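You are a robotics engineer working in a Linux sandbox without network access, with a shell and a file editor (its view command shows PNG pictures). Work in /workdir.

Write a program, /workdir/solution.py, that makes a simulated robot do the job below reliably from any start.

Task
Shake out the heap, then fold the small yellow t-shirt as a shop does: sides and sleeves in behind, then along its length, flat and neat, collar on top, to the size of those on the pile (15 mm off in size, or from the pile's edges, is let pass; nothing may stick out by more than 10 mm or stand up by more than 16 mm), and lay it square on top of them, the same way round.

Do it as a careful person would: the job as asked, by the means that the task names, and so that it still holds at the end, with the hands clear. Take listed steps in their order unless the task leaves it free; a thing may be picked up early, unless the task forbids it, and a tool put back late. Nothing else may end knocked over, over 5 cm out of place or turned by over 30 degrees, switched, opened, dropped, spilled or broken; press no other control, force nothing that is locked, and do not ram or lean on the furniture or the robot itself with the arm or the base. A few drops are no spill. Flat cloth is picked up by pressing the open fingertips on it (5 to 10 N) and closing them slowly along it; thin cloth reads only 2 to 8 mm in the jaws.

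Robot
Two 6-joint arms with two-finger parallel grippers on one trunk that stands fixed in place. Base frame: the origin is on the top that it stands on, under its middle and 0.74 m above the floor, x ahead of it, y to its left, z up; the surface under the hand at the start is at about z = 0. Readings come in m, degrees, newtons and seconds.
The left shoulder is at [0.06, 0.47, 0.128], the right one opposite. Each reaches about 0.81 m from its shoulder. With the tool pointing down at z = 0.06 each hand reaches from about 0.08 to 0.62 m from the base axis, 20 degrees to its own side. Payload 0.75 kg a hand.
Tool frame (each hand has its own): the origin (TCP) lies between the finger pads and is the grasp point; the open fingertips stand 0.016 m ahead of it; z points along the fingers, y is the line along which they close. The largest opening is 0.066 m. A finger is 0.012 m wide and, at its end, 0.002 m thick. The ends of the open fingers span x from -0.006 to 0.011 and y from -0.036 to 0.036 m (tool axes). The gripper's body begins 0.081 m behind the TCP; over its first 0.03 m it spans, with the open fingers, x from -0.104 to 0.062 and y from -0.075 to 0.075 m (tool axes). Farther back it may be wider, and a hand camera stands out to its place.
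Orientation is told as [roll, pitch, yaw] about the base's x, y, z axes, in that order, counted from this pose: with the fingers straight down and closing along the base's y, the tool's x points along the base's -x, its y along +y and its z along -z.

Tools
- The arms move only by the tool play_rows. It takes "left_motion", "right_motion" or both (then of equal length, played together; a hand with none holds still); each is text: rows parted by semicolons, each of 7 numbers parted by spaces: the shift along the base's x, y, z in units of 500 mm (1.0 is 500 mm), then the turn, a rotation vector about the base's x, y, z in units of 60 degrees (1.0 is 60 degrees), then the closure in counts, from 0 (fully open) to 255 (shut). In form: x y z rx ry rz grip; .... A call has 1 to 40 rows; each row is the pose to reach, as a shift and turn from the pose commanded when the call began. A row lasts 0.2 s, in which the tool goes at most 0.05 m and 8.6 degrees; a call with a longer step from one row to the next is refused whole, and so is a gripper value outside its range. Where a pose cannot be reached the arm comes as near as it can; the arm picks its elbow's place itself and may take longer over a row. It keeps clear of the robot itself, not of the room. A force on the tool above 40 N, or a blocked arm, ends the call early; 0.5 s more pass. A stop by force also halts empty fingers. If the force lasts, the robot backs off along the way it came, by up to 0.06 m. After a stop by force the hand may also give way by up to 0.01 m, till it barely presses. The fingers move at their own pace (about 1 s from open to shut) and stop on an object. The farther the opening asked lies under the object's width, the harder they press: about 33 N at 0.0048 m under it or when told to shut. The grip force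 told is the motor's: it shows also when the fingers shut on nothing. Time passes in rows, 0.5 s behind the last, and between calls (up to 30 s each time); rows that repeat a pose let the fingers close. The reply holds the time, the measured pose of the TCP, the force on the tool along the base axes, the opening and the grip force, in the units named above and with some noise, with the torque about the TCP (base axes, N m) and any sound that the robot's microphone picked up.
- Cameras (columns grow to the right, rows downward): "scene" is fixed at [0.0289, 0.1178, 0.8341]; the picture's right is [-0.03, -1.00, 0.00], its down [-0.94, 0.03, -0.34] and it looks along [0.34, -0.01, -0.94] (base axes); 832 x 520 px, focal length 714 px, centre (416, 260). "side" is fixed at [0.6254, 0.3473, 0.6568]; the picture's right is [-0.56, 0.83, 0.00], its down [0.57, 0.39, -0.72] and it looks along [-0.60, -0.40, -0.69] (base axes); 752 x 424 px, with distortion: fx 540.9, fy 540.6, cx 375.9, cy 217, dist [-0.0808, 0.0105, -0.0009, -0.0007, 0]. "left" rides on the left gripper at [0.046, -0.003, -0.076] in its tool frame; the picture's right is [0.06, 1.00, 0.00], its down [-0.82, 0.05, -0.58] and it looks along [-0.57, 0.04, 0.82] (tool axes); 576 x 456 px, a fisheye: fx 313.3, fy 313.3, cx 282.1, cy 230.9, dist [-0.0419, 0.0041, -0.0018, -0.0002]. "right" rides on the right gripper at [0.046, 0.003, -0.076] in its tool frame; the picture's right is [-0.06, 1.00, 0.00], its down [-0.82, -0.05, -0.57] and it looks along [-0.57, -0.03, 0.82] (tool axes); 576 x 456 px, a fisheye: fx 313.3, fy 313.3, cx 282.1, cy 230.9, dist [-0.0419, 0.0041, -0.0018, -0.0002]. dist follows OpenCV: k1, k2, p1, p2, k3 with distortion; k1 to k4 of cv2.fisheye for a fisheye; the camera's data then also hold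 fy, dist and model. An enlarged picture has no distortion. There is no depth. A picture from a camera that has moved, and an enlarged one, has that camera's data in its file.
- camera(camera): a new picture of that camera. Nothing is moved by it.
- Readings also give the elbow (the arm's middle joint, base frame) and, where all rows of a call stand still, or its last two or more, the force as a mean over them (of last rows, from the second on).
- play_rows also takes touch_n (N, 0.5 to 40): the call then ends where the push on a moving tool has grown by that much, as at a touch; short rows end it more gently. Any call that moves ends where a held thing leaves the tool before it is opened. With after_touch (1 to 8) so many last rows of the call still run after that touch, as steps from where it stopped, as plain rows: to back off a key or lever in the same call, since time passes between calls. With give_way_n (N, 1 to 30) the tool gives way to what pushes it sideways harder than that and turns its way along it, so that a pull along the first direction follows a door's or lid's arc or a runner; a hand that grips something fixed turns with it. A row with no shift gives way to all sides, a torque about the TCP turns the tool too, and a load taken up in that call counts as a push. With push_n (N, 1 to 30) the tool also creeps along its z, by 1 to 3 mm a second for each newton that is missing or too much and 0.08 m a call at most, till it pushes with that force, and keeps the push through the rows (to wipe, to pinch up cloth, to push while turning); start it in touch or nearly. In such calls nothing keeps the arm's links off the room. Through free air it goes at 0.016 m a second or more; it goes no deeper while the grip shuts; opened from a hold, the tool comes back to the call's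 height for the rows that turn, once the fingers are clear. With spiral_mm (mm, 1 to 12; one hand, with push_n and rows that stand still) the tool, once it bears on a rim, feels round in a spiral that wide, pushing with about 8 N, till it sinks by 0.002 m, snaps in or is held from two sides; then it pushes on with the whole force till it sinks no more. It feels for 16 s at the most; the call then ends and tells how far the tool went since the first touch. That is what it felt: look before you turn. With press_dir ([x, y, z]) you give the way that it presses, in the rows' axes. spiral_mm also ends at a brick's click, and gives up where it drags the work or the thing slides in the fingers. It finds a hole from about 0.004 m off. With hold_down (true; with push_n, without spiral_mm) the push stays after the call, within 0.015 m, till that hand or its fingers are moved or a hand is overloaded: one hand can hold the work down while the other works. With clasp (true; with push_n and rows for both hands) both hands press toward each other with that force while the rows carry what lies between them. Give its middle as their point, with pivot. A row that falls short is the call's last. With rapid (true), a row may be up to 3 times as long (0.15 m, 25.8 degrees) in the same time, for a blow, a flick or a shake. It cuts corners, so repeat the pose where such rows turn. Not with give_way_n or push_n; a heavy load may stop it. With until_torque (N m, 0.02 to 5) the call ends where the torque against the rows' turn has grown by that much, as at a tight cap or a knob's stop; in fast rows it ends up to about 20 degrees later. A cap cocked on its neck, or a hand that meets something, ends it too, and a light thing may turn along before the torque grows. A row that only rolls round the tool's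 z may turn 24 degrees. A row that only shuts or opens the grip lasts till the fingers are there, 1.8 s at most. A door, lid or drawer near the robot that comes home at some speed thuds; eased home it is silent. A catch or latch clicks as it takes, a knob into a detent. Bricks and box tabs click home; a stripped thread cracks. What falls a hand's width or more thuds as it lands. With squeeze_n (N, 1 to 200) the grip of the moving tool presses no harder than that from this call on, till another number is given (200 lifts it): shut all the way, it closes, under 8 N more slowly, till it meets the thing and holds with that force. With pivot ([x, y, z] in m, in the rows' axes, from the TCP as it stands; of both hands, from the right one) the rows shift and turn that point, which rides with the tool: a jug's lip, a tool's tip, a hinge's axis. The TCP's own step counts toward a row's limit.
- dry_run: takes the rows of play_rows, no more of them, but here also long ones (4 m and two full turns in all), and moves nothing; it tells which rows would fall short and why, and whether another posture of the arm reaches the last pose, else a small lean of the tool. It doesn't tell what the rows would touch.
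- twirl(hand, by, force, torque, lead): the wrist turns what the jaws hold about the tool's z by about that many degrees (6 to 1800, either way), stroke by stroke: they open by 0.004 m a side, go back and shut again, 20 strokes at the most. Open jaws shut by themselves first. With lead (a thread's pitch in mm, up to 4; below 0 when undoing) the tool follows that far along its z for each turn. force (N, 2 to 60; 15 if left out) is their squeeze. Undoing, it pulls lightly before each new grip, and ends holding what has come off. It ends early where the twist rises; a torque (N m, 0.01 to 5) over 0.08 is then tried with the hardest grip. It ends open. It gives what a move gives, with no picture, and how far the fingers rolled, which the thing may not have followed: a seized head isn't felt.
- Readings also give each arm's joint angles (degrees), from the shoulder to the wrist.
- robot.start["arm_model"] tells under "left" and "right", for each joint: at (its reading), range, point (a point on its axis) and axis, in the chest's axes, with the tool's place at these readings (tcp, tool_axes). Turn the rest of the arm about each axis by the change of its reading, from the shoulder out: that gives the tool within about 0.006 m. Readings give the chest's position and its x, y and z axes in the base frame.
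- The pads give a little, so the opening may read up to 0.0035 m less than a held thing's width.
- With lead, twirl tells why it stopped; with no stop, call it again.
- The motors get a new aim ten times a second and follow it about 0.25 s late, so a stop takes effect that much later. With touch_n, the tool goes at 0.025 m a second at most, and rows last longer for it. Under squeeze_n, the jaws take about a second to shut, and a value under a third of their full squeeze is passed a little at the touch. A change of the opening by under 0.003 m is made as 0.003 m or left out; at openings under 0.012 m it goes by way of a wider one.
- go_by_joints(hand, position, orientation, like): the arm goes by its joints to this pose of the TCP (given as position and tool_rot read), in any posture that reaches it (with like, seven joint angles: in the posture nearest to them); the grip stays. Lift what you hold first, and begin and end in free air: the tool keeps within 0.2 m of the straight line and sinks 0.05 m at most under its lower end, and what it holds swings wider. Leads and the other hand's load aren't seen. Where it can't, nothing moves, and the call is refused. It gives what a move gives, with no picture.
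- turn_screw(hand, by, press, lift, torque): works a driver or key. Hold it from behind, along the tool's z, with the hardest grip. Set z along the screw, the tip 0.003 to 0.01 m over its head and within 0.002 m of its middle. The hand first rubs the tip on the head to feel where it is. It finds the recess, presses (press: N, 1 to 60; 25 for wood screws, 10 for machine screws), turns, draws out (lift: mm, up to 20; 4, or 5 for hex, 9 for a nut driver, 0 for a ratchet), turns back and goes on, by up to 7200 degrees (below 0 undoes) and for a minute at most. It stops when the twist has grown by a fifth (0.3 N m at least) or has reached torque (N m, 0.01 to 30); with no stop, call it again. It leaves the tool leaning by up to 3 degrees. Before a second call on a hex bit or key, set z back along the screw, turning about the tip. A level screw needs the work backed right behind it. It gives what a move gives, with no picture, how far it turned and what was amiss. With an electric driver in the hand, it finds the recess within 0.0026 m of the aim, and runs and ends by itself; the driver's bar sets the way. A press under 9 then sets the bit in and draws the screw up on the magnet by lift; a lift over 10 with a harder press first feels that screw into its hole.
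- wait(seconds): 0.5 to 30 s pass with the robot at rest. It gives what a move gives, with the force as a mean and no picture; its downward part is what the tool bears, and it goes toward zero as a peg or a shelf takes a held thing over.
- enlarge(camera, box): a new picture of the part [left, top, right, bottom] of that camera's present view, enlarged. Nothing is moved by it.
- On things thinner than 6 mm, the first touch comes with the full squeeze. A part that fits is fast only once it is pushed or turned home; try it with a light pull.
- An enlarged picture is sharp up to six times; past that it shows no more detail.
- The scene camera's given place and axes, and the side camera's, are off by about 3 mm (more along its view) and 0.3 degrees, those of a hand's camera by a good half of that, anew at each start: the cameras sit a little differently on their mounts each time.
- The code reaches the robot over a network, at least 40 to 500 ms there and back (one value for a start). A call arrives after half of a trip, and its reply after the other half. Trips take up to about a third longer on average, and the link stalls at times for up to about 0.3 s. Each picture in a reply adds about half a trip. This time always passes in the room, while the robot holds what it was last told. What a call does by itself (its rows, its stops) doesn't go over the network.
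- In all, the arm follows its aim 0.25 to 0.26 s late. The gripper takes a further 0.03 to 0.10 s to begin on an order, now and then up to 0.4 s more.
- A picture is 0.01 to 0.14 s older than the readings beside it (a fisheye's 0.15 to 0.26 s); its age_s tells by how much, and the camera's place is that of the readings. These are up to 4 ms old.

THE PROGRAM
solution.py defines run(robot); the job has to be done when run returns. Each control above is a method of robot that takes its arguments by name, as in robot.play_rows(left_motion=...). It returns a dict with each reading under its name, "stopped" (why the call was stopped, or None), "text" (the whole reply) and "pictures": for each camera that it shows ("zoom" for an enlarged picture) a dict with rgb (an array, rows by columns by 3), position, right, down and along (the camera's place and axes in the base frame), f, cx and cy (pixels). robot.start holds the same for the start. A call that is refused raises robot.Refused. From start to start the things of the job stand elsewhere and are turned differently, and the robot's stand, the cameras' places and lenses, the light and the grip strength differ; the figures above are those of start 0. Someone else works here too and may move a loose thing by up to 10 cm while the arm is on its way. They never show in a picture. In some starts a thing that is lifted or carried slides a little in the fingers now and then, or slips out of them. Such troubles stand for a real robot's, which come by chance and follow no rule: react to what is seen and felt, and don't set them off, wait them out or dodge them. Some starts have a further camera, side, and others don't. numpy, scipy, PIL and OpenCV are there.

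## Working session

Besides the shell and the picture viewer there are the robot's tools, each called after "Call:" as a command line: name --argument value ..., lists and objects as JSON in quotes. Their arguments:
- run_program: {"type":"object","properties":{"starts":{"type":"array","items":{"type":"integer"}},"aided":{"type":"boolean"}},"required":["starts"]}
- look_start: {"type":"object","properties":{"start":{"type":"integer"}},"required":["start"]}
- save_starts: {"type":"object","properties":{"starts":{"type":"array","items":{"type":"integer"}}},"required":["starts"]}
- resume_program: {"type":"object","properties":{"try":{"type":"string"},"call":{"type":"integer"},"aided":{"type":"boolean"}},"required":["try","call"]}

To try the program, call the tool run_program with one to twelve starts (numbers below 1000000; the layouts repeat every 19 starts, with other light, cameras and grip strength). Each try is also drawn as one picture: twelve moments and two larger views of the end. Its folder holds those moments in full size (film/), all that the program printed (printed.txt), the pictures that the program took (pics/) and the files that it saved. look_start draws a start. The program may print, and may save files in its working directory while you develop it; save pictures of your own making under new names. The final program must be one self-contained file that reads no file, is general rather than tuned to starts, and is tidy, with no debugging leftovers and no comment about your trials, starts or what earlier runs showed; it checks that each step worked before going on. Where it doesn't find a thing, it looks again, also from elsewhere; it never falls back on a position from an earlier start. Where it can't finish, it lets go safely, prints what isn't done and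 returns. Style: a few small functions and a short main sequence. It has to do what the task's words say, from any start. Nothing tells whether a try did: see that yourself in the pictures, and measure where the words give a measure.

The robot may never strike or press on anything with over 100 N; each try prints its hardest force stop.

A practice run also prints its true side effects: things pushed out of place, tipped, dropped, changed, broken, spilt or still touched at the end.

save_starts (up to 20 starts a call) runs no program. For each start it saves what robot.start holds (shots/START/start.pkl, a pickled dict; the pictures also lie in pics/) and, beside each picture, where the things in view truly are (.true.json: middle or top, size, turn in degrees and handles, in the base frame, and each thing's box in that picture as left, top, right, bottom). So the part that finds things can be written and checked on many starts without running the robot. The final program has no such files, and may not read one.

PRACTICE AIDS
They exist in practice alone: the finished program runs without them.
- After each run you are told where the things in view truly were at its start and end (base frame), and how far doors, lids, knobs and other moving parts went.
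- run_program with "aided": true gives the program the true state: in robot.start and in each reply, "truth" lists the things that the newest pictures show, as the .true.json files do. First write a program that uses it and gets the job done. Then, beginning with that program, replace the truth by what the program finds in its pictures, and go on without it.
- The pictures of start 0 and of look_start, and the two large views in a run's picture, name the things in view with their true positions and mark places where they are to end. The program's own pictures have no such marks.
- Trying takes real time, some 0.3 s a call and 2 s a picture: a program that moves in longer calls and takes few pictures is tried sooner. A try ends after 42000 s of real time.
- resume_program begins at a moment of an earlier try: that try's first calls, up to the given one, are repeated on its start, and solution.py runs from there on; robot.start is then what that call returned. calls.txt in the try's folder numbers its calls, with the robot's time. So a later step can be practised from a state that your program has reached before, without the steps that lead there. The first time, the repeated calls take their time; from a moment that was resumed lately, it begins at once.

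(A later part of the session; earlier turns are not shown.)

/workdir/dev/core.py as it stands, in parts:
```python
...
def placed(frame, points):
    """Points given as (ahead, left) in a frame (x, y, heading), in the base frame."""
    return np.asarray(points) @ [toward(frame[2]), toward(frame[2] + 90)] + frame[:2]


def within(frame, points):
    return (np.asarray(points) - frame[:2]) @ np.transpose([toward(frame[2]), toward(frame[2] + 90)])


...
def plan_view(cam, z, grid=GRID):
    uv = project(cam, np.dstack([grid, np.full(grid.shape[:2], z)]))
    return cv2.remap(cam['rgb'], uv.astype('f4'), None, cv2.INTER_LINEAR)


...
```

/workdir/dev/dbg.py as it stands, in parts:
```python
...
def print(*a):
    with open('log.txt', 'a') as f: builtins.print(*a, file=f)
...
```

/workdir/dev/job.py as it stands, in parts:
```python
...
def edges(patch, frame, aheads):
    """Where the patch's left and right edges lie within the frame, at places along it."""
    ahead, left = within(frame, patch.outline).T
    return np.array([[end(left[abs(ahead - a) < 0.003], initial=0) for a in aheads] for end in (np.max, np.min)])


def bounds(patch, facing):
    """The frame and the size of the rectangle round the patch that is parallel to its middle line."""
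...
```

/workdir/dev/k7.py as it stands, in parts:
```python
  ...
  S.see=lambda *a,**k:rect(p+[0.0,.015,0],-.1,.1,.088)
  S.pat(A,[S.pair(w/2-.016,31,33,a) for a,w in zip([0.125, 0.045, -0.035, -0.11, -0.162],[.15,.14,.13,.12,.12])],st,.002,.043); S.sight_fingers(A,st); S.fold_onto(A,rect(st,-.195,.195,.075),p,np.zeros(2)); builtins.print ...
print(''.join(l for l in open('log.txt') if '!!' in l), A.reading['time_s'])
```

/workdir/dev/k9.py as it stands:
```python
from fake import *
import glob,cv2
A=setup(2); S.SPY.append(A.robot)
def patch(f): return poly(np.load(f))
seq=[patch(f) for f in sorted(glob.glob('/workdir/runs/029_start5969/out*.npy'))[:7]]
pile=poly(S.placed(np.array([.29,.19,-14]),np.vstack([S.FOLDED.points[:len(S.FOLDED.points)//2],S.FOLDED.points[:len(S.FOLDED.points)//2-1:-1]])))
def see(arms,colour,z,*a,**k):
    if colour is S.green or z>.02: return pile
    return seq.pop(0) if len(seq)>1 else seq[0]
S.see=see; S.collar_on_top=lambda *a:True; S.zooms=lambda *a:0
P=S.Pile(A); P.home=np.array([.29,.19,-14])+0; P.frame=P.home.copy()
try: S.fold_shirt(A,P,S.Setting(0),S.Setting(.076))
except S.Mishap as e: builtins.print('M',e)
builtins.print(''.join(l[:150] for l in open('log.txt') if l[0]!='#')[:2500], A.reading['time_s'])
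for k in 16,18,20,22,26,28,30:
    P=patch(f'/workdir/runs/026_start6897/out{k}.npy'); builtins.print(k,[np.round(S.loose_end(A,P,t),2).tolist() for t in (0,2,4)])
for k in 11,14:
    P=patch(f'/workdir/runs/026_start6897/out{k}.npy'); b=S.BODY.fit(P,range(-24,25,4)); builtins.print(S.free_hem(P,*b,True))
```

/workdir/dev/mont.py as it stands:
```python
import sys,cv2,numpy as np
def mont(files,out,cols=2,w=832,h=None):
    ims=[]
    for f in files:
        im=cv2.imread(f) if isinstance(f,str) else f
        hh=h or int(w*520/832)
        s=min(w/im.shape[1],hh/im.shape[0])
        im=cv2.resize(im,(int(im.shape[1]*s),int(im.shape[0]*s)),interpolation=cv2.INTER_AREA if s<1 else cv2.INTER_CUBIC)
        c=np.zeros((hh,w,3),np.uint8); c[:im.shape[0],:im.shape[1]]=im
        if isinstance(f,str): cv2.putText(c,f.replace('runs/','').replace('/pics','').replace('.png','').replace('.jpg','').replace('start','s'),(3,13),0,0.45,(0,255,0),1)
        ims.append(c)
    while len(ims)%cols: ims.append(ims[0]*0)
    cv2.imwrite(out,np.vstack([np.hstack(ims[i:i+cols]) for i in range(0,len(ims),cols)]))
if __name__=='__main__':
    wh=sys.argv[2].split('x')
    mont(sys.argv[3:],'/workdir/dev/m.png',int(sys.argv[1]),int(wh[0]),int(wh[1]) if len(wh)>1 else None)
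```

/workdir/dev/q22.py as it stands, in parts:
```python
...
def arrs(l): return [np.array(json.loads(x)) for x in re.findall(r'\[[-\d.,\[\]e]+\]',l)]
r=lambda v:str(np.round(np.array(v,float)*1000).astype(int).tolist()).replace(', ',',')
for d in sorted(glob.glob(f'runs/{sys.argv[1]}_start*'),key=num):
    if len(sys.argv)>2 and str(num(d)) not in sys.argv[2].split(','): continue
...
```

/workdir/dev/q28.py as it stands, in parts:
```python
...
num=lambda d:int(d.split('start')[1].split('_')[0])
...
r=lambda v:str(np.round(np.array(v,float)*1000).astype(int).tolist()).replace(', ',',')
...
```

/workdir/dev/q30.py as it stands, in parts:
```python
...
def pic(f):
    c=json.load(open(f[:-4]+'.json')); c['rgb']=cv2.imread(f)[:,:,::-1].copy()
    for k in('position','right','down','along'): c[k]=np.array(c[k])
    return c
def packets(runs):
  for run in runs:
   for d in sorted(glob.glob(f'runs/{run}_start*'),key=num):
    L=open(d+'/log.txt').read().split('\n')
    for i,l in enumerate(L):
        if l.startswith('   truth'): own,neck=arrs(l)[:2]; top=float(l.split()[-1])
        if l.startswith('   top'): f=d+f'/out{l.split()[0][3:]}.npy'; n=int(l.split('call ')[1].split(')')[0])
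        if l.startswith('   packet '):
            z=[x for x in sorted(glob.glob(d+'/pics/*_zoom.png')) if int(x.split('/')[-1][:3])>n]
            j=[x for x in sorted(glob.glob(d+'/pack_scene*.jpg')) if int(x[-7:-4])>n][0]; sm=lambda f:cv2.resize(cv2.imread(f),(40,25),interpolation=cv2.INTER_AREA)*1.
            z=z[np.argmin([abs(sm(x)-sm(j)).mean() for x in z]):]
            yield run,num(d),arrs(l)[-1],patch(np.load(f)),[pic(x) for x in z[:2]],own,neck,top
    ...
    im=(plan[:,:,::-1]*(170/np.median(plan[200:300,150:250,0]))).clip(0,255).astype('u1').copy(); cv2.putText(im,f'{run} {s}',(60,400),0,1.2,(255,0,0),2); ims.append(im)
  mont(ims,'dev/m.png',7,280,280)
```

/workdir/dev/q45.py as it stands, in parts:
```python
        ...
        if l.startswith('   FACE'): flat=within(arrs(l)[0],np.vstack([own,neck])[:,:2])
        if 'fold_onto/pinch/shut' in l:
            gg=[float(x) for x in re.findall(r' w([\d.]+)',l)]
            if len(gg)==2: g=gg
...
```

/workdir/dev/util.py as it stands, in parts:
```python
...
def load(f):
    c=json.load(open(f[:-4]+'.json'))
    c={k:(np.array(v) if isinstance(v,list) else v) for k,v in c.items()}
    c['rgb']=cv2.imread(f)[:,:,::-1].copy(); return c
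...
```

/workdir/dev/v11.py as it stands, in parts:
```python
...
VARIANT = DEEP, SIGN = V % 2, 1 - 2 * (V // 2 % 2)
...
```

```bash
cd /workdir/dev; sed 's/S.fold_onto(A,rect(st,-.195,.195,.075),p,np.zeros(2)); builtins.print()/S.snap=lambda *a:0\n  try: S.fold_onto(A,rect(st,-.195,.195,.075),p,np.zeros(2))\n  except TimeoutError: pass/' k7.py > k11.py; rm -f log.txt; START=2106 python3 k11.py 2>&1 | tail -32; rm -f log.txt; sed 's/except S.Mishap as e/except (S.Mishap,TimeoutError) as e/; s/^S.see=see;/S.snap=lambda *a:0; S.see=see;/; /^for k in/,$d' k9.py > k12.py; START=2106 python3 k12.py | tail -8; grep -c '!!' log.txt
```

```text
[0.235 0.224 0.067] [-10, 4] [37. 48.] [41.  0. 51.  0.]
[0.371 0.191 0.231] [-9, 6] [36. 47.] [39.  0. 50.  0.]
[0.441 0.173 0.243] [4, 21] [36. 52.] [36.  0. 59.  0.]
[0.414 0.18  0.193] [1, 20] [36. 50.] [36.  0. 57.  0.]
[0.361 0.193 0.171] [-7, 14] [36. 47.] [36.  0. 48.  0.]
[0.297 0.209 0.13 ] [-7, 13] [36. 47.] [36.  0. 47.  0.]
[0.235 0.224 0.059] [-10, 7] [37. 48.] [41.  0. 51.  0.]
[0.371 0.191 0.223] [-9, 10] [36. 47.] [39.  0. 50.  0.]
[0.445 0.172 0.247] [5, 23] [36. 52.] [36.  0. 58.  0.]
[0.418 0.179 0.197] [-3, 15] [36. 49.] [36.  0. 56.  0.]
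[0.365 0.192 0.175] [-9, 9] [36. 47.] [36.  0. 47.  0.]
[0.301 0.208 0.134] [-9, 8] [36. 47.] [36.  0. 47.  0.]
[0.239 0.223 0.063] [-12, 7] [37. 48.] [41.  0. 51.  0.]
[0.374 0.19  0.227] [-11, 7] [36. 47.] [39.  0. 50.  0.]
[0.437 0.174 0.247] [3, 21] [36. 52.] [36.  0. 59.  0.]
[0.41  0.181 0.197] [3, 17] [36. 50.] [36.  0. 56.  0.]
[0.357 0.194 0.175] [-5, 10] [36. 47.] [36.  0. 48.  0.]
[0.293 0.21  0.134] [-5, 8] [36. 47.] [36.  0. 47.  0.]
[0.231 0.225 0.063] [-8, 4] [37. 48.] [41.  0. 51.  0.]
[0.367 0.192 0.227] [-7, 4] [36. 47.] [39.  0. 50.  0.]
[0.441 0.173 0.247] [6, 22] [36. 52.] [36.  0. 58.  0.]
[0.414 0.18  0.197] [0, 17] [36. 50.] [36.  0. 56.  0.]
[0.361 0.193 0.175] [-7, 10] [36. 47.] [36.  0. 47.  0.]
[0.297 0.209 0.134] [-7, 9] [36. 47.] [36.  0. 47.  0.]
[0.235 0.224 0.063] [-10, 6] [37. 48.] [41.  0. 51.  0.]
[0.371 0.191 0.227] [-9, 6] [36. 47.] [39.  0. 50.  0.]
[0.441 0.173 0.247] [11, 28] [39. 52.] [44.  0. 59.  0.]
[0.414 0.18  0.197] [31, 49] [44. 55.] [44.  0. 57.  0.]
[0.361 0.193 0.175] [31, 49] [44. 55.] [44.  0. 55.  0.]
[0.297 0.209 0.134] [31, 46] [44. 55.] [44.  0. 55.  0.]
[0.235 0.224 0.063] [27, 36] [45. 55.] [48.  0. 59.  0.]
 109.20000000000002
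   lay [0,1,0] [0.291,0.191,-13.51] [0.225,0.242,0.074] [0.205,0.21,0.074]
   misplaced 0.094 -0.086 0.085
   lay [0,-1,0] [0.291,0.191,-13.51] [0.217,0.244,0.074] [0.213,0.208,0.074]
   misplaced 0.094 -0.086 0.085
   lay [0,0,0] [0.291,0.191,-13.51] [0.221,0.243,0.074] [0.209,0.209,0.074]
   misplaced 0.094 -0.086 0.085
   lay [0,0,8] [0.291,0.191,-13.51] [0.221,0.243,0.074] [0.209,0.209,0.074]
 252.09999999999997grep: log.txt: No such file or directory
```

Call:
run_program --starts '[1983,2106,3829,3929,3987,5701,5835,5969,6506,6782,6640,2084]' --aided true

```text
start 1983: the program ran to its end; ended at 298 s after 158 calls; force stops 0; side effects: prop pile was pushed out of place; prop tee is still touched; picture: runs/033_start1983/film.png
truly, at the start (base frame, m): small yellow t-shirt middle [0.337, 0.096, 0.023], its own corners (two of the hem, then the upper outer ends) [[0.302, 0.012, 0.002], [0.391, 0.035, 0.015], [0.441, 0.091, 0.01], [0.234, 0.125, 0.001]], the middle of its top edge [0.426, 0.164, 0.013], 24% lying open; lens fluid bottle middle [0.345, -0.217, 0.037], turned -90.0 degrees; white dropper nozzle middle [0.275, -0.217, 0.014], turned 90.0 degrees; blue dropper cap middle [0.21, -0.217, 0.01], turned 90.0 degrees; folded green t-shirt middle [0.415, 0.385, 0.03], turned -104.0 degrees; folded orange t-shirt middle [0.42, 0.389, 0.01], turned -106.0 degrees; green tray middle [0.515, -0.31, 0.011], turned -90.0 degrees
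truly, at the end (base frame, m): small yellow t-shirt middle [0.281, 0.183, 0.059], its own corners (two of the hem, then the upper outer ends) [[0.358, 0.172, 0.061], [0.357, 0.128, 0.048], [0.35, 0.183, 0.064], [0.335, 0.187, 0.067]], the middle of its top edge [0.366, 0.119, 0.058], 24% lying open; folded green t-shirt middle [0.295, 0.195, 0.03], turned -106.0 degrees; folded orange t-shirt middle [0.299, 0.198, 0.01], turned -108.0 degrees; blue dropper cap middle [0.21, -0.217, 0.01], turned 90.0 degrees; white dropper nozzle middle [0.275, -0.217, 0.014], turned 90.0 degrees; lens fluid bottle middle [0.345, -0.217, 0.037], turned -90.0 degrees

start 2106: the program ran to its end; ended at 317 s after 168 calls; force stops 0; side effects: prop pile was pushed out of place; prop tee is still touched; picture: runs/033_start2106/film.png
truly, at the start (base frame, m): small yellow t-shirt middle [0.346, 0.108, 0.025], its own corners (two of the hem, then the upper outer ends) [[0.316, 0.096, 0.001], [0.286, 0.022, 0.002], [0.274, 0.07, 0.005], [0.394, 0.145, 0.008]], the middle of its top edge [0.237, 0.109, 0.002], 25% lying open; lens fluid bottle middle [0.345, -0.217, 0.037], turned -90.0 degrees; white dropper nozzle middle [0.275, -0.217, 0.014], turned 90.0 degrees; blue dropper cap middle [0.21, -0.217, 0.01], turned 90.0 degrees; green tray middle [0.515, -0.31, 0.011], turned -90.0 degrees; folded green t-shirt middle [0.434, 0.465, 0.03], turned -114.0 degrees; red cloth middle [0.301, -0.399, 0.017], its own corners [[0.217, -0.335, 0.01], [0.269, -0.381, 0.001], [0.283, -0.527, 0.001], [0.403, -0.385, 0.001]], 29% lying open; folded orange t-shirt middle [0.437, 0.467, 0.01], turned -117.0 degrees
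truly, at the end (base frame, m): small yellow t-shirt middle [0.299, 0.175, 0.053], its own corners (two of the hem, then the upper outer ends) [[0.402, 0.197, 0.045], [0.358, 0.06, 0.053], [0.341, 0.18, 0.053], [0.332, 0.129, 0.056]], the middle of its top edge [0.398, 0.169, 0.044], 27% lying open; folded green t-shirt middle [0.296, 0.178, 0.03], turned -105.0 degrees; folded orange t-shirt middle [0.3, 0.182, 0.01], turned -108.0 degrees; blue dropper cap middle [0.21, -0.217, 0.01], turned 90.0 degrees; white dropper nozzle middle [0.275, -0.217, 0.014], turned 90.0 degrees; lens fluid bottle middle [0.345, -0.217, 0.037], turned -90.0 degrees

start 3829: the program ran to its end; ended at 265 s after 105 calls; force stops 1, the hardest at 40 N; side effects: none; picture: runs/033_start3829/film.png
truly, at the start (base frame, m): small yellow t-shirt middle [0.345, 0.106, 0.023], its own corners (two of the hem, then the upper outer ends) [[0.421, 0.056, 0.002], [0.414, 0.148, 0.015], [0.369, 0.206, 0.01], [0.296, 0.01, 0.001]], the middle of its top edge [0.294, 0.205, 0.013], 24% lying open; lens fluid bottle middle [0.345, -0.217, 0.037], turned -90.0 degrees; white dropper nozzle middle [0.275, -0.217, 0.014], turned 90.0 degrees; blue dropper cap middle [0.21, -0.217, 0.01], turned 90.0 degrees; folded green t-shirt middle [0.396, 0.43, 0.03], turned -60.0 degrees; folded orange t-shirt middle [0.397, 0.437, 0.01], turned -62.0 degrees; green tray middle [0.515, -0.31, 0.011], turned -90.0 degrees; red cloth middle [0.301, -0.399, 0.017], its own corners [[0.217, -0.335, 0.01], [0.269, -0.381, 0.001], [0.283, -0.527, 0.001], [0.404, -0.385, 0.001]], 29% lying open
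truly, at the end (base frame, m): small yellow t-shirt middle [0.446, 0.062, 0.008], its own corners (two of the hem, then the upper outer ends) [[0.532, -0.161, 0.007], [0.484, -0.011, 0.014], [0.553, 0.269, 0.003], [0.266, -0.045, 0.01]], the middle of its top edge [0.342, 0.18, 0.002], 73% lying open; blue dropper cap middle [0.21, -0.217, 0.01], turned 90.0 degrees; folded green t-shirt middle [0.396, 0.43, 0.03], turned -60.0 degrees; white dropper nozzle middle [0.275, -0.217, 0.014], turned 90.0 degrees; folded orange t-shirt middle [0.397, 0.437, 0.01], turned -62.0 degrees; red cloth middle [0.301, -0.399, 0.017], its own corners [[0.217, -0.335, 0.01], [0.269, -0.381, 0.001], [0.283, -0.527, 0.001], [0.404, -0.385, 0.001]], 29% lying open; lens fluid bottle middle [0.345, -0.217, 0.037], turned -90.0 degrees; green tray middle [0.515, -0.31, 0.011], turned -90.0 degrees; nylon glide ring middle [0.12, -0.645, 0.006], turned 90.0 degrees

start 3929: the program ran to its end; ended at 364 s after 169 calls; force stops 0; side effects: prop pile was pushed out of place; prop tee is still touched; picture: runs/033_start3929/film.png
truly, at the start (base frame, m): small yellow t-shirt middle [0.338, 0.114, 0.023], its own corners (two of the hem, then the upper outer ends) [[0.414, 0.165, 0.002], [0.327, 0.194, 0.014], [0.255, 0.176, 0.01], [0.407, 0.032, 0.001]], the middle of its top edge [0.227, 0.106, 0.013], 24% lying open; lens fluid bottle middle [0.345, -0.217, 0.037], turned -90.0 degrees; white dropper nozzle middle [0.275, -0.217, 0.014], turned 90.0 degrees; folded green t-shirt middle [0.385, 0.462, 0.03], turned -105.0 degrees; blue dropper cap middle [0.21, -0.217, 0.01], turned 90.0 degrees; folded orange t-shirt middle [0.389, 0.466, 0.01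], turned -107.0 degrees; green tray middle [0.515, -0.31, 0.011], turned -90.0 degrees; red cloth middle [0.301, -0.399, 0.017], its own corners [[0.217, -0.335, 0.01], [0.269, -0.381, 0.001], [0.283, -0.527, 0.001], [0.404, -0.385, 0.001]], 29% lying open
truly, at the end (base frame, m): small yellow t-shirt middle [0.305, 0.174, 0.057], its own corners (two of the hem, then the upper outer ends) [[0.411, 0.193, 0.039], [0.381, 0.121, 0.053], [0.36, 0.132, 0.052], [0.341, 0.132, 0.061]], the middle of its top edge [0.408, 0.167, 0.049], 24% lying open; folded green t-shirt middle [0.303, 0.177, 0.03], turned -105.0 degrees; folded orange t-shirt middle [0.307, 0.181, 0.01], turned -107.0 degrees; blue dropper cap middle [0.21, -0.217, 0.01], turned 90.0 degrees; white dropper nozzle middle [0.275, -0.217, 0.014], turned 90.0 degrees; lens fluid bottle middle [0.345, -0.217, 0.037], turned -90.0 degrees

start 3987: the program ran to its end; ended at 327 s after 168 calls; force stops 0; side effects: prop pile was pushed out of place; prop tee is still touched; picture: runs/033_start3987/film.png
truly, at the start (base frame, m): small yellow t-shirt middle [0.346, 0.108, 0.025], its own corners (two of the hem, then the upper outer ends) [[0.316, 0.096, 0.001], [0.286, 0.022, 0.002], [0.274, 0.07, 0.005], [0.394, 0.146, 0.008]], the middle of its top edge [0.237, 0.109, 0.002], 25% lying open; lens fluid bottle middle [0.345, -0.217, 0.037], turned -90.0 degrees; white dropper nozzle middle [0.275, -0.217, 0.014], turned 90.0 degrees; blue dropper cap middle [0.21, -0.217, 0.01], turned 90.0 degrees; folded green t-shirt middle [0.434, 0.466, 0.03], turned -114.0 degrees; folded orange t-shirt middle [0.437, 0.467, 0.01], turned -117.0 degrees; green tray middle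 [0.515, -0.31, 0.011], turned -90.0 degrees; red cloth middle [0.301, -0.399, 0.017], its own corners [[0.217, -0.335, 0.01], [0.269, -0.381, 0.001], [0.283, -0.527, 0.001], [0.404, -0.385, 0.001]], 29% lying open
truly, at the end (base frame, m): small yellow t-shirt middle [0.29, 0.176, 0.055], its own corners (two of the hem, then the upper outer ends) [[0.4, 0.194, 0.052], [0.369, 0.132, 0.049], [0.349, 0.153, 0.049], [0.338, 0.137, 0.057]], the middle of its top edge [0.385, 0.167, 0.053], 26% lying open; folded green t-shirt middle [0.287, 0.183, 0.03], turned -105.0 degrees; folded orange t-shirt middle [0.291, 0.186, 0.01], turned -108.0 degrees; blue dropper cap middle [0.21, -0.217, 0.01], turned 90.0 degrees; white dropper nozzle middle [0.275, -0.217, 0.014], turned 90.0 degrees; lens fluid bottle middle [0.345, -0.217, 0.037], turned -90.0 degrees

start 5701: the program ran to its end; ended at 321 s after 169 calls; force stops 0; side effects: prop pile was pushed out of place; prop tee is still touched; picture: runs/033_start5701/film.png
truly, at the start (base frame, m): small yellow t-shirt middle [0.339, 0.095, 0.025], its own corners (two of the hem, then the upper outer ends) [[0.325, 0.123, 0.001], [0.249, 0.149, 0.002], [0.296, 0.164, 0.005], [0.379, 0.049, 0.008]], the middle of its top edge [0.332, 0.203, 0.002], 25% lying open; lens fluid bottle middle [0.345, -0.217, 0.037], turned -90.0 degrees; folded green t-shirt middle [0.355, 0.475, 0.03], turned -114.0 degrees; white dropper nozzle middle [0.275, -0.217, 0.014], turned 90.0 degrees; blue dropper cap middle [0.21, -0.217, 0.01], turned 90.0 degrees; folded orange t-shirt middle [0.358, 0.477, 0.01], turned -116.0 degrees; green tray middle [0.515, -0.31, 0.011], turned -90.0 degrees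; red cloth middle [0.301, -0.399, 0.017], its own corners [[0.217, -0.335, 0.01], [0.269, -0.381, 0.001], [0.283, -0.527, 0.001], [0.404, -0.385, 0.001]], 29% lying open
truly, at the end (base frame, m): small yellow t-shirt middle [0.307, 0.191, 0.053], its own corners (two of the hem, then the upper outer ends) [[0.401, 0.213, 0.05], [0.397, 0.144, 0.049], [0.366, 0.223, 0.051], [0.34, 0.161, 0.054]], the middle of its top edge [0.401, 0.173, 0.048], 26% lying open; folded green t-shirt middle [0.304, 0.197, 0.03], turned -108.0 degrees; folded orange t-shirt middle [0.308, 0.2, 0.01], turned -110.0 degrees; blue dropper cap middle [0.21, -0.217, 0.01], turned 90.0 degrees; white dropper nozzle middle [0.275, -0.217, 0.014], turned 90.0 degrees; lens fluid bottle middle [0.345, -0.217, 0.037], turned -90.0 degrees

start 5835: the program ran to its end; ended at 306 s after 158 calls; force stops 0; side effects: prop pile was pushed out of place; prop tee is still touched; picture: runs/033_start5835/film.png
truly, at the start (base frame, m): small yellow t-shirt middle [0.345, 0.106, 0.023], its own corners (two of the hem, then the upper outer ends) [[0.421, 0.055, 0.002], [0.414, 0.147, 0.014], [0.37, 0.206, 0.01], [0.296, 0.01, 0.001]], the middle of its top edge [0.294, 0.205, 0.013], 24% lying open; lens fluid bottle middle [0.345, -0.217, 0.037], turned -90.0 degrees; white dropper nozzle middle [0.275, -0.217, 0.014], turned 90.0 degrees; blue dropper cap middle [0.21, -0.217, 0.01], turned 90.0 degrees; folded green t-shirt middle [0.373, 0.451, 0.03], turned -103.0 degrees; folded orange t-shirt middle [0.377, 0.454, 0.01], turned -105.0 degrees; green tray middle [0.515, -0.31, 0.011], turned -90.0 degrees; red cloth middle [0.301, -0.399, 0.017], its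 own corners [[0.217, -0.335, 0.01], [0.269, -0.381, 0.001], [0.283, -0.527, 0.001], [0.403, -0.385, 0.001]], 29% lying open
truly, at the end (base frame, m): small yellow t-shirt middle [0.3, 0.158, 0.052], its own corners (two of the hem, then the upper outer ends) [[0.371, 0.147, 0.046], [0.354, 0.119, 0.056], [0.353, 0.059, 0.031], [0.352, 0.126, 0.05]], the middle of its top edge [0.415, 0.172, 0.032], 31% lying open; folded green t-shirt middle [0.291, 0.169, 0.03], turned -104.0 degrees; folded orange t-shirt middle [0.296, 0.173, 0.01], turned -107.0 degrees; blue dropper cap middle [0.21, -0.217, 0.01], turned 90.0 degrees; white dropper nozzle middle [0.275, -0.217, 0.014], turned 90.0 degrees; lens fluid bottle middle [0.345, -0.217, 0.037], turned -90.0 degrees

start 5969: the program ran to its end; ended at 367 s after 169 calls; force stops 0; side effects: prop pile was pushed out of place; prop tee is still touched; picture: runs/033_start5969/film.png
truly, at the start (base frame, m): small yellow t-shirt middle [0.335, 0.115, 0.023], its own corners (two of the hem, then the upper outer ends) [[0.392, 0.186, 0.002], [0.3, 0.187, 0.015], [0.238, 0.148, 0.01], [0.426, 0.058, 0.001]], the middle of its top edge [0.232, 0.073, 0.013], 24% lying open; lens fluid bottle middle [0.345, -0.217, 0.037], turned -90.0 degrees; white dropper nozzle middle [0.275, -0.217, 0.014], turned 90.0 degrees; blue dropper cap middle [0.21, -0.217, 0.01], turned 90.0 degrees; folded green t-shirt middle [0.324, 0.409, 0.03], turned -105.0 degrees; folded orange t-shirt middle [0.328, 0.412, 0.01], turned -108.0 degrees; green tray middle [0.515, -0.31, 0.011], turned -90.0 degrees; red cloth middle [0.301, -0.399, 0.017], its own corners [[0.217, -0.335, 0.01], [0.269,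 -0.381, 0.001], [0.283, -0.527, 0.001], [0.403, -0.385, 0.001]], 29% lying open
truly, at the end (base frame, m): small yellow t-shirt middle [0.294, 0.211, 0.054], its own corners (two of the hem, then the upper outer ends) [[0.396, 0.268, 0.056], [0.382, 0.179, 0.048], [0.363, 0.202, 0.054], [0.342, 0.197, 0.058]], the middle of its top edge [0.379, 0.169, 0.052], 25% lying open; folded green t-shirt middle [0.294, 0.212, 0.03], turned -104.0 degrees; folded orange t-shirt middle [0.298, 0.216, 0.01], turned -107.0 degrees; blue dropper cap middle [0.21, -0.217, 0.01], turned 90.0 degrees; white dropper nozzle middle [0.275, -0.217, 0.014], turned 90.0 degrees; lens fluid bottle middle [0.345, -0.217, 0.037], turned -90.0 degrees

start 6506: the program ran to its end; ended at 276 s after 158 calls; force stops 0; side effects: prop pile was pushed out of place; prop tee is still touched; picture: runs/033_start6506/film.png
truly, at the start (base frame, m): small yellow t-shirt middle [0.33, 0.115, 0.025], its own corners (two of the hem, then the upper outer ends) [[0.347, 0.089, 0.001], [0.426, 0.074, 0.002], [0.382, 0.052, 0.005], [0.283, 0.154, 0.008]], the middle of its top edge [0.352, 0.009, 0.002], 25% lying open; folded green t-shirt middle [0.417, 0.479, 0.03], turned -89.0 degrees; lens fluid bottle middle [0.345, -0.217, 0.037], turned -90.0 degrees; white dropper nozzle middle [0.275, -0.217, 0.014], turned 90.0 degrees; folded orange t-shirt middle [0.423, 0.485, 0.01], turned -92.0 degrees; blue dropper cap middle [0.21, -0.217, 0.01], turned 90.0 degrees
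truly, at the end (base frame, m): small yellow t-shirt middle [0.289, 0.175, 0.06], its own corners (two of the hem, then the upper outer ends) [[0.37, 0.146, 0.057], [0.378, 0.118, 0.047], [0.354, 0.191, 0.051], [0.353, 0.191, 0.054]], the middle of its top edge [0.372, 0.12, 0.066], 22% lying open; folded green t-shirt middle [0.302, 0.19, 0.03], turned -104.0 degrees; folded orange t-shirt middle [0.306, 0.194, 0.01], turned -106.0 degrees; blue dropper cap middle [0.21, -0.217, 0.01], turned 90.0 degrees; white dropper nozzle middle [0.275, -0.217, 0.014], turned 90.0 degrees; lens fluid bottle middle [0.345, -0.217, 0.037], turned -90.0 degrees

start 6782: the program ran to its end; ended at 231 s after 92 calls; force stops 0; side effects: none; picture: runs/033_start6782/film.png
truly, at the start (base frame, m): small yellow t-shirt middle [0.342, 0.096, 0.025], its own corners (two of the hem, then the upper outer ends) [[0.32, 0.119, 0.001], [0.24, 0.121, 0.002], [0.28, 0.15, 0.005], [0.394, 0.065, 0.008]], the middle of its top edge [0.303, 0.197, 0.002], 25% lying open; folded green t-shirt middle [0.339, 0.39, 0.03], turned -105.0 degrees; lens fluid bottle middle [0.345, -0.217, 0.037], turned -90.0 degrees; folded orange t-shirt middle [0.343, 0.393, 0.01], turned -107.0 degrees; white dropper nozzle middle [0.275, -0.217, 0.014], turned 90.0 degrees; blue dropper cap middle [0.21, -0.217, 0.01], turned 90.0 degrees; green tray middle [0.515, -0.31, 0.011], turned -90.0 degrees; red cloth middle [0.301, -0.399, 0.017], its own corners [[0.217, -0.335, 0.01], [0.269, -0.381, 0.001], [0.283, -0.527, 0.001], [0.403, -0.385, 0.001]], 29% lying open
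truly, at the end (base frame, m): small yellow t-shirt middle [0.326, 0.042, 0.005], its own corners (two of the hem, then the upper outer ends) [[0.126, -0.105, 0.002], [0.139, 0.153, 0.003], [0.367, 0.213, 0.006], [0.397, -0.151, 0.004]], the middle of its top edge [0.502, 0.049, 0.004], 91% lying open; folded green t-shirt middle [0.339, 0.39, 0.03], turned -105.0 degrees; blue dropper cap middle [0.21, -0.217, 0.01], turned 90.0 degrees; folded orange t-shirt middle [0.343, 0.393, 0.01], turned -107.0 degrees; white dropper nozzle middle [0.275, -0.217, 0.014], turned 90.0 degrees; lens fluid bottle middle [0.345, -0.217, 0.037], turned -90.0 degrees; red cloth middle [0.301, -0.399, 0.017], its own corners [[0.217, -0.335, 0.01], [0.269, -0.381, 0.001], [0.283, -0.527, 0.001], [0.403, -0.385, 0.001]], 29% lying open; green tray middle [0.515, -0.31, 0.011], turned -90.0 degrees

start 6640: the program ran to its end; ended at 275 s after 158 calls; force stops 0; side effects: prop pile was pushed out of place; prop tee is still touched; picture: runs/033_start6640/film.png
truly, at the start (base frame, m): small yellow t-shirt middle [0.341, 0.098, 0.023], its own corners (two of the hem, then the upper outer ends) [[0.347, 0.007, 0.002], [0.416, 0.067, 0.014], [0.436, 0.138, 0.01], [0.236, 0.079, 0.001]], the middle of its top edge [0.391, 0.198, 0.013], 24% lying open; lens fluid bottle middle [0.345, -0.217, 0.037], turned -90.0 degrees; white dropper nozzle middle [0.275, -0.217, 0.014], turned 90.0 degrees; blue dropper cap middle [0.21, -0.217, 0.01], turned 90.0 degrees; folded green t-shirt middle [0.323, 0.438, 0.03], turned -79.0 degrees; folded orange t-shirt middle [0.327, 0.448, 0.01], turned -81.0 degrees; green tray middle [0.515, -0.31, 0.011],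 turned -90.0 degrees; red cloth middle [0.301, -0.399, 0.017], its own corners [[0.217, -0.335, 0.01], [0.269, -0.381, 0.001], [0.283, -0.527, 0.001], [0.403, -0.385, 0.001]], 29% lying open
truly, at the end (base frame, m): small yellow t-shirt middle [0.298, 0.181, 0.056], its own corners (two of the hem, then the upper outer ends) [[0.41, 0.217, 0.045], [0.379, 0.148, 0.051], [0.362, 0.166, 0.059], [0.337, 0.141, 0.058]], the middle of its top edge [0.392, 0.161, 0.047], 24% lying open; folded green t-shirt middle [0.293, 0.184, 0.03], turned -104.0 degrees; folded orange t-shirt middle [0.297, 0.187, 0.01], turned -106.0 degrees; blue dropper cap middle [0.21, -0.217, 0.01], turned 90.0 degrees; white dropper nozzle middle [0.275, -0.217, 0.014], turned 90.0 degrees; lens fluid bottle middle [0.345, -0.217, 0.037], turned -90.0 degrees

start 2084: the program ran to its end; ended at 306 s after 159 calls; force stops 0; side effects: prop pile was pushed out of place; prop tee is still touched; picture: runs/033_start2084/film.png
truly, at the start (base frame, m): small yellow t-shirt middle [0.325, 0.111, 0.025], its own corners (two of the hem, then the upper outer ends) [[0.354, 0.097, 0.001], [0.43, 0.124, 0.002], [0.402, 0.083, 0.005], [0.266, 0.122, 0.008]], the middle of its top edge [0.397, 0.03, 0.002], 25% lying open; folded green t-shirt middle [0.416, 0.441, 0.03], turned -122.0 degrees; folded orange t-shirt middle [0.417, 0.446, 0.01], turned -124.0 degrees; lens fluid bottle middle [0.345, -0.217, 0.037], turned -90.0 degrees; white dropper nozzle middle [0.275, -0.217, 0.014], turned 90.0 degrees; blue dropper cap middle [0.21, -0.217, 0.01], turned 90.0 degrees; red cloth middle [0.301, -0.399, 0.017], its own corners [[0.217, -0.335, 0.01], [0.269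, -0.381, 0.001], [0.283, -0.527, 0.001], [0.403, -0.385, 0.001]], 29% lying open; green tray middle [0.515, -0.31, 0.011], turned -90.0 degrees
truly, at the end (base frame, m): small yellow t-shirt middle [0.299, 0.186, 0.056], its own corners (two of the hem, then the upper outer ends) [[0.398, 0.193, 0.041], [0.382, 0.155, 0.051], [0.368, 0.184, 0.057], [0.339, 0.149, 0.057]], the middle of its top edge [0.39, 0.157, 0.049], 25% lying open; folded green t-shirt middle [0.291, 0.195, 0.03], turned -107.0 degrees; folded orange t-shirt middle [0.294, 0.198, 0.01], turned -109.0 degrees; blue dropper cap middle [0.21, -0.217, 0.01], turned 90.0 degrees; white dropper nozzle middle [0.275, -0.217, 0.014], turned 90.0 degrees; lens fluid bottle middle [0.345, -0.217, 0.037], turned -90.0 degrees
```

```bash
cd /workdir; cat > dev/q48.py <<'E'
# per-lay analysis of run 033
from q30 import *
ims=[]; R=[]
for d in sorted(glob.glob(f'runs/{sys.argv[1]}_start*'),key=num):
    L=open(d+'/log.txt').read().split('\n'); zs=sorted(glob.glob(d+'/pics/*_zoom.png')); nl=sum(l.startswith('   lay ') for l in L); zs=zs[len(zs)-nl:]
    for i,l in enumerate(L):
        if l.startswith('   VARIANT'): var=arrs(l)[0]
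        if l.startswith('   truth'): own,neck=arrs(l)[:2]
        if l.startswith('   top'): f=d+f'/out{l.split()[0][3:]}.npy'
        if 'fold_onto/pinch/shut' in l or 'pinch/shut/shut' in l: g=re.findall(r' w([\d.]+)',l)
        if l.startswith('   strip1'):
            P=patch(np.load(f)); st,size=S.bounds(P,0); n=within(st,neck[:2]); e=S.edges(P,st,[.15,0,-.16]); o=within(st,own[:,:2])
            head=f"{num(d)} {var} d0 {r([e[0,0]-n[1],n[1]-e[1,0]])} w {r(np.ptp(e,axis=0))} reach {r([e[0,0]-o[3,1],o[2,1]-e[1,0]])} tipA {r(o[[3,2],0]-n[0])} hemflap {r([e[0,2]-o[0,1],o[1,1]-e[1,2]])}"
        if l.startswith('   pinched'): print(head,g)
        if l.startswith('   lay '):
            v,pile,fl,fr=arrs(l); P=patch(np.load(f)); q=within(pile,P.outline); q=q[q[:,0]>.02]; n=within(pile,neck[:2]); o=within(pile,own[:,:2])
            df=np.r_[within(pile,fl[:2])-within(pile,fr[:2]),fl[2]-fr[2]]
            print('   ',v,'neck',r(n),'edges',r([q[:,1].max(),q[:,1].min()]),'W',r(np.ptp(q[:,1])),'off',r(n[1]-(q[:,1].max()+q[:,1].min())/2),'hem',r(o[:2]),'df',r(df))
            p=pic(zs.pop(0)); plan=S.plan_view(p,.055,placed(pile,np.dstack(np.mgrid[.14:-.06:-.001,.135:-.135:-.001])))
            im=(plan[:,:,::-1]*(170/np.median(plan[80:120,100:170,0]))).clip(0,255).astype('u1').copy(); cv2.putText(im,f'{num(d)} {v}',(40,180),0,.6,(255,255,255),2); ims.append(im)
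mont(ims,'dev/m.png',7,256,190)
E
python3 dev/q48.py 033
```

```text
1983 [0 1] d0 [93,54] w [147,155,149] reach [91,94] tipA [-78,-66] hemflap [65,61] ['6.6', '8.0']
    [0 0 0] neck [83,-51] edges [71,-98] W 169 off -37 hem [[61,-11],[62,-55]] df [1,38,-13]
    [1 0 0] neck [86,-45] edges [77,-96] W 172 off -36 hem [[64,-11],[76,-51]] df [1,39,-1]
    [-1  0  0] neck [85,-55] edges [72,-102] W 173 off -40 hem [[56,-12],[67,-61]] df [3,39,-16]
    [0 1 0] neck [85,-56] edges [73,-100] W 173 off -42 hem [[57,-7],[67,-53]] df [9,38,-9]
    [ 0 -1  0] neck [89,-54] edges [77,-97] W 174 off -43 hem [[67,-2],[76,-49]] df [-4,38,-8]
    [0 0 0] neck [89,-58] edges [74,-102] W 175 off -44 hem [[66,-5],[56,-57]] df [0,38,-10]
    [0 0 8] neck [91,-56] edges [79,-99] W 177 off -46 hem [[69,-7],[80,-50]] df [1,38,-8]
2084 [ 1 -1] d0 [67,88] w [155,153,149] reach [120,130] tipA [-80,-79] hemflap [62,64] ['6.2', '6.4']
    [0 0 0] neck [97,0] edges [84,-95] W 179 off 5 hem [[99,25],[87,-15]] df [3,39,-15]
    [-1  0  0] neck [102,-3] edges [81,-98] W 178 off 6 hem [[103,16],[82,-13]] df [5,38,-23]
    [1 0 0] neck [99,4] edges [87,-97] W 184 off 9 hem [[97,24],[90,-12]] df [4,40,-7]
    [ 0 -1  0] neck [102,9] edges [88,-89] W 176 off 9 hem [[100,34],[88,-2]] df [-5,39,-16]
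    [0 1 0] neck [97,-12] edges [80,-102] W 182 off 0 hem [[104,21],[85,-18]] df [10,39,-16]
    [0 0 0] neck [97,-3] edges [85,-101] W 186 off 5 hem [[103,28],[87,-12]] df [5,41,-14]
    [0 0 8] neck [102,-7] edges [81,-103] W 184 off 4 hem [[100,30],[95,-11]] df [1,40,-15]
2106 [1 1] d0 [71,77] w [148,158,159] reach [123,98] tipA [-89,-122] hemflap [56,64] ['6.8', '7.2']
    [0 0 0] neck [93,13] edges [94,-106] W 200 off 19 hem [[92,45],[69,-91]] df [6,38,6]
    [1 0 0] neck [92,21] edges [102,-111] W 213 off 26 hem [[90,55],[65,-105]] df [2,38,8]
    [-1  0  0] neck [93,13] edges [97,-122] W 219 off 26 hem [[93,55],[66,-119]] df [3,38,-5]
    [0 1 0] neck [93,8] edges [96,-114] W 209 off 17 hem [[96,51],[66,-109]] df [13,37,2]
    [ 0 -1  0] neck [90,27] edges [107,-107] W 214 off 26 hem [[86,66],[78,-101]] df [-4,35,-2]
    [0 0 0] neck [94,16] edges [101,-118] W 219 off 24 hem [[91,57],[76,-103]] df [5,35,-1]
    [0 0 8] neck [99,17] edges [96,-113] W 209 off 26 hem [[96,46],[88,-98]] df [4,38,3]
3929 [ 1 -1] d0 [67,82] w [149,155,154] reach [95,92] tipA [-96,-61] hemflap [62,45] ['6.1', '4.9']
    [0 0 0] neck [107,18] edges [90,-90] W 180 off 18 hem [[108,51],[87,-47]] df [3,36,-12]
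    [-1  0  0] neck [107,21] edges [91,-96] W 187 off 24 hem [[109,47],[79,-38]] df [3,35,-19]
    [1 0 0] neck [108,27] edges [97,-92] W 189 off 25 hem [[104,54],[93,-34]] df [2,37,-4]
    [ 0 -1  0] neck [106,28] edges [96,-91] W 187 off 26 hem [[104,60],[95,-28]] df [-4,36,-11]
    [0 1 0] neck [107,14] edges [90,-101] W 191 off 20 hem [[109,46],[90,-44]] df [10,38,-12]
    [0 0 0] neck [106,24] edges [96,-97] W 193 off 25 hem [[106,55],[93,-42]] df [4,37,-10]
    [0 0 8] neck [109,24] edges [95,-93] W 189 off 23 hem [[104,50],[95,-28]] df [4,37,-10]
3987 [0 1] d0 [69,97] w [166,141,135] reach [104,99] tipA [-89,-52] hemflap [62,28] ['5.9', '6.7']
    [0 0 0] neck [87,17] edges [101,-110] W 212 off 21 hem [[93,38],[68,-69]] df [4,38,3]
    [1 0 0] neck [86,19] edges [103,-110] W 213 off 23 hem [[92,41],[78,-63]] df [4,37,6]
    [-1  0  0] neck [88,13] edges [99,-109] W 208 off 18 hem [[98,42],[75,-40]] df [7,40,-8]
    [0 1 0] neck [87,10] edges [97,-115] W 212 off 19 hem [[98,38],[77,-47]] df [9,39,1]
    [ 0 -1  0] neck [86,25] edges [103,-99] W 202 off 23 hem [[91,52],[81,-26]] df [-1,37,-1]
    [0 0 0] neck [86,18] edges [101,-105] W 206 off 21 hem [[93,48],[79,-31]] df [3,39,2]
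    [0 0 8] neck [90,11] edges [98,-108] W 206 off 16 hem [[98,41],[84,-27]] df [6,41,2]
5701 [1 1] d0 [93,79] w [172,162,157] reach [133,141] tipA [-75,-65] hemflap [53,70] ['6.9', '6.6']
    [0 0 0] neck [102,1] edges [99,-94] W 194 off -1 hem [[92,44],[103,-38]] df [10,39,4]
    [1 0 0] neck [101,8] edges [101,-91] W 192 off 3 hem [[93,45],[105,-37]] df [10,39,13]
    [-1  0  0] neck [103,2] edges [94,-95] W 189 off 3 hem [[95,52],[102,-36]] df [5,39,-4]
    [0 1 0] neck [105,2] edges [96,-96] W 191 off 2 hem [[99,48],[103,-34]] df [12,40,5]
    [ 0 -1  0] neck [101,12] edges [102,-87] W 189 off 5 hem [[90,57],[102,-24]] df [3,38,3]
    [0 0 0] neck [104,10] edges [99,-91] W 190 off 6 hem [[94,55],[104,-26]] df [6,39,4]
    [0 0 8] neck [105,5] edges [98,-91] W 189 off 2 hem [[94,43],[109,-24]] df [9,41,4]
5835 [ 0 -1] d0 [63,94] w [157,171,139] reach [103,69] tipA [-83,-73] hemflap [80,60] ['7.1', '7.0']
    [0 0 0] neck [113,30] edges [89,-113] W 202 off 42 hem [[69,-12],[62,-42]] df [6,36,-2]
    [-1  0  0] neck [115,24] edges [97,-122] W 219 off 37 hem [[68,-18],[64,-49]] df [4,37,-8]
    [1 0 0] neck [115,32] edges [101,-121] W 222 off 43 hem [[74,-5],[72,-45]] df [3,35,4]
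    [ 0 -1  0] neck [113,36] edges [102,-122] W 225 off 46 hem [[73,-6],[65,-48]] df [-2,36,-4]
    [0 1 0] neck [114,20] edges [98,-130] W 228 off 36 hem [[72,-13],[61,-65]] df [10,36,-5]
    [0 0 0] neck [114,27] edges [101,-125] W 226 off 39 hem [[73,-10],[65,-50]] df [3,36,-4]
    [0 0 8] neck [116,30] edges [100,-126] W 225 off 43 hem [[78,-3],[67,-34]] df [6,35,-2]
5969 [ 1 -1] d0 [93,42] w [135,151,148] reach [81,101] tipA [-83,-52] hemflap [14,74] ['5.4', '6.8']
    [0 0 0] neck [93,-21] edges [98,-78] W 176 off -31 hem [[73,96],[86,-9]] df [2,38,-3]
    [-1  0  0] neck [93,-27] edges [100,-83] W 183 off -36 hem [[79,95],[86,-9]] df [4,38,-9]
    [1 0 0] neck [95,-13] edges [107,-72] W 179 off -30 hem [[71,105],[88,9]] df [1,36,9]
    [ 0 -1  0] neck [96,-10] edges [105,-73] W 178 off -26 hem [[72,103],[89,8]] df [-6,38,-2]
    [0 1 0] neck [94,-30] edges [93,-86] W 179 off -33 hem [[84,86],[89,-5]] df [6,38,0]
    [0 0 0] neck [95,-20] edges [100,-78] W 178 off -31 hem [[80,96],[93,-4]] df [1,39,-1]
    [0 0 8] neck [95,-20] edges [97,-79] W 175 off -29 hem [[86,80],[97,-9]] df [2,40,-3]
6506 [0 1] d0 [74,75] w [149,145,136] reach [27,94] tipA [-66,-100] hemflap [56,89] ['6.8', '6.8']
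    [0 0 0] neck [89,-17] edges [70,-92] W 163 off -6 hem [[81,12],[80,-20]] df [2,38,-2]
    [1 0 0] neck [87,-25] edges [62,-99] W 161 off -6 hem [[78,3],[88,-20]] df [-1,37,4]
    [-1  0  0] neck [87,-38] edges [57,-106] W 162 off -14 hem [[77,-8],[90,-32]] df [4,35,-11]
    [0 1 0] neck [84,-45] edges [60,-109] W 169 off -20 hem [[80,-7],[90,-30]] df [9,37,-2]
    [ 0 -1  0] neck [89,-34] edges [58,-100] W 158 off -13 hem [[76,0],[92,-26]] df [-7,35,-4]
    [0 0 0] neck [91,-41] edges [58,-105] W 164 off -18 hem [[83,-5],[89,-33]] df [1,38,-2]
    [0 0 8] neck [86,-43] edges [58,-106] W 163 off -19 hem [[78,-19],[92,-44]] df [4,37,-3]
6640 [ 0 -1] d0 [83,70] w [153,156,155] reach [135,88] tipA [-85,-65] hemflap [68,63] ['5.9', '5.2']
    [0 0 0] neck [104,-5] edges [90,-87] W 178 off -6 hem [[106,60],[92,-26]] df [4,36,-4]
    [-1  0  0] neck [102,-9] edges [90,-95] W 185 off -6 hem [[109,60],[88,-32]] df [7,36,-12]
    [1 0 0] neck [104,3] edges [102,-88] W 189 off -4 hem [[107,69],[93,-26]] df [5,38,5]
    [ 0 -1  0] neck [102,6] edges [105,-89] W 194 off -2 hem [[103,73],[92,-24]] df [0,37,-4]
    [0 1 0] neck [104,-4] edges [98,-98] W 196 off -4 hem [[111,65],[90,-38]] df [11,37,-5]
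    [0 0 0] neck [105,0] edges [99,-94] W 194 off -2 hem [[109,69],[92,-27]] df [5,36,-5]
    [0 0 8] neck [104,-6] edges [91,-90] W 182 off -6 hem [[111,53],[94,-21]] df [8,36,-5]
```

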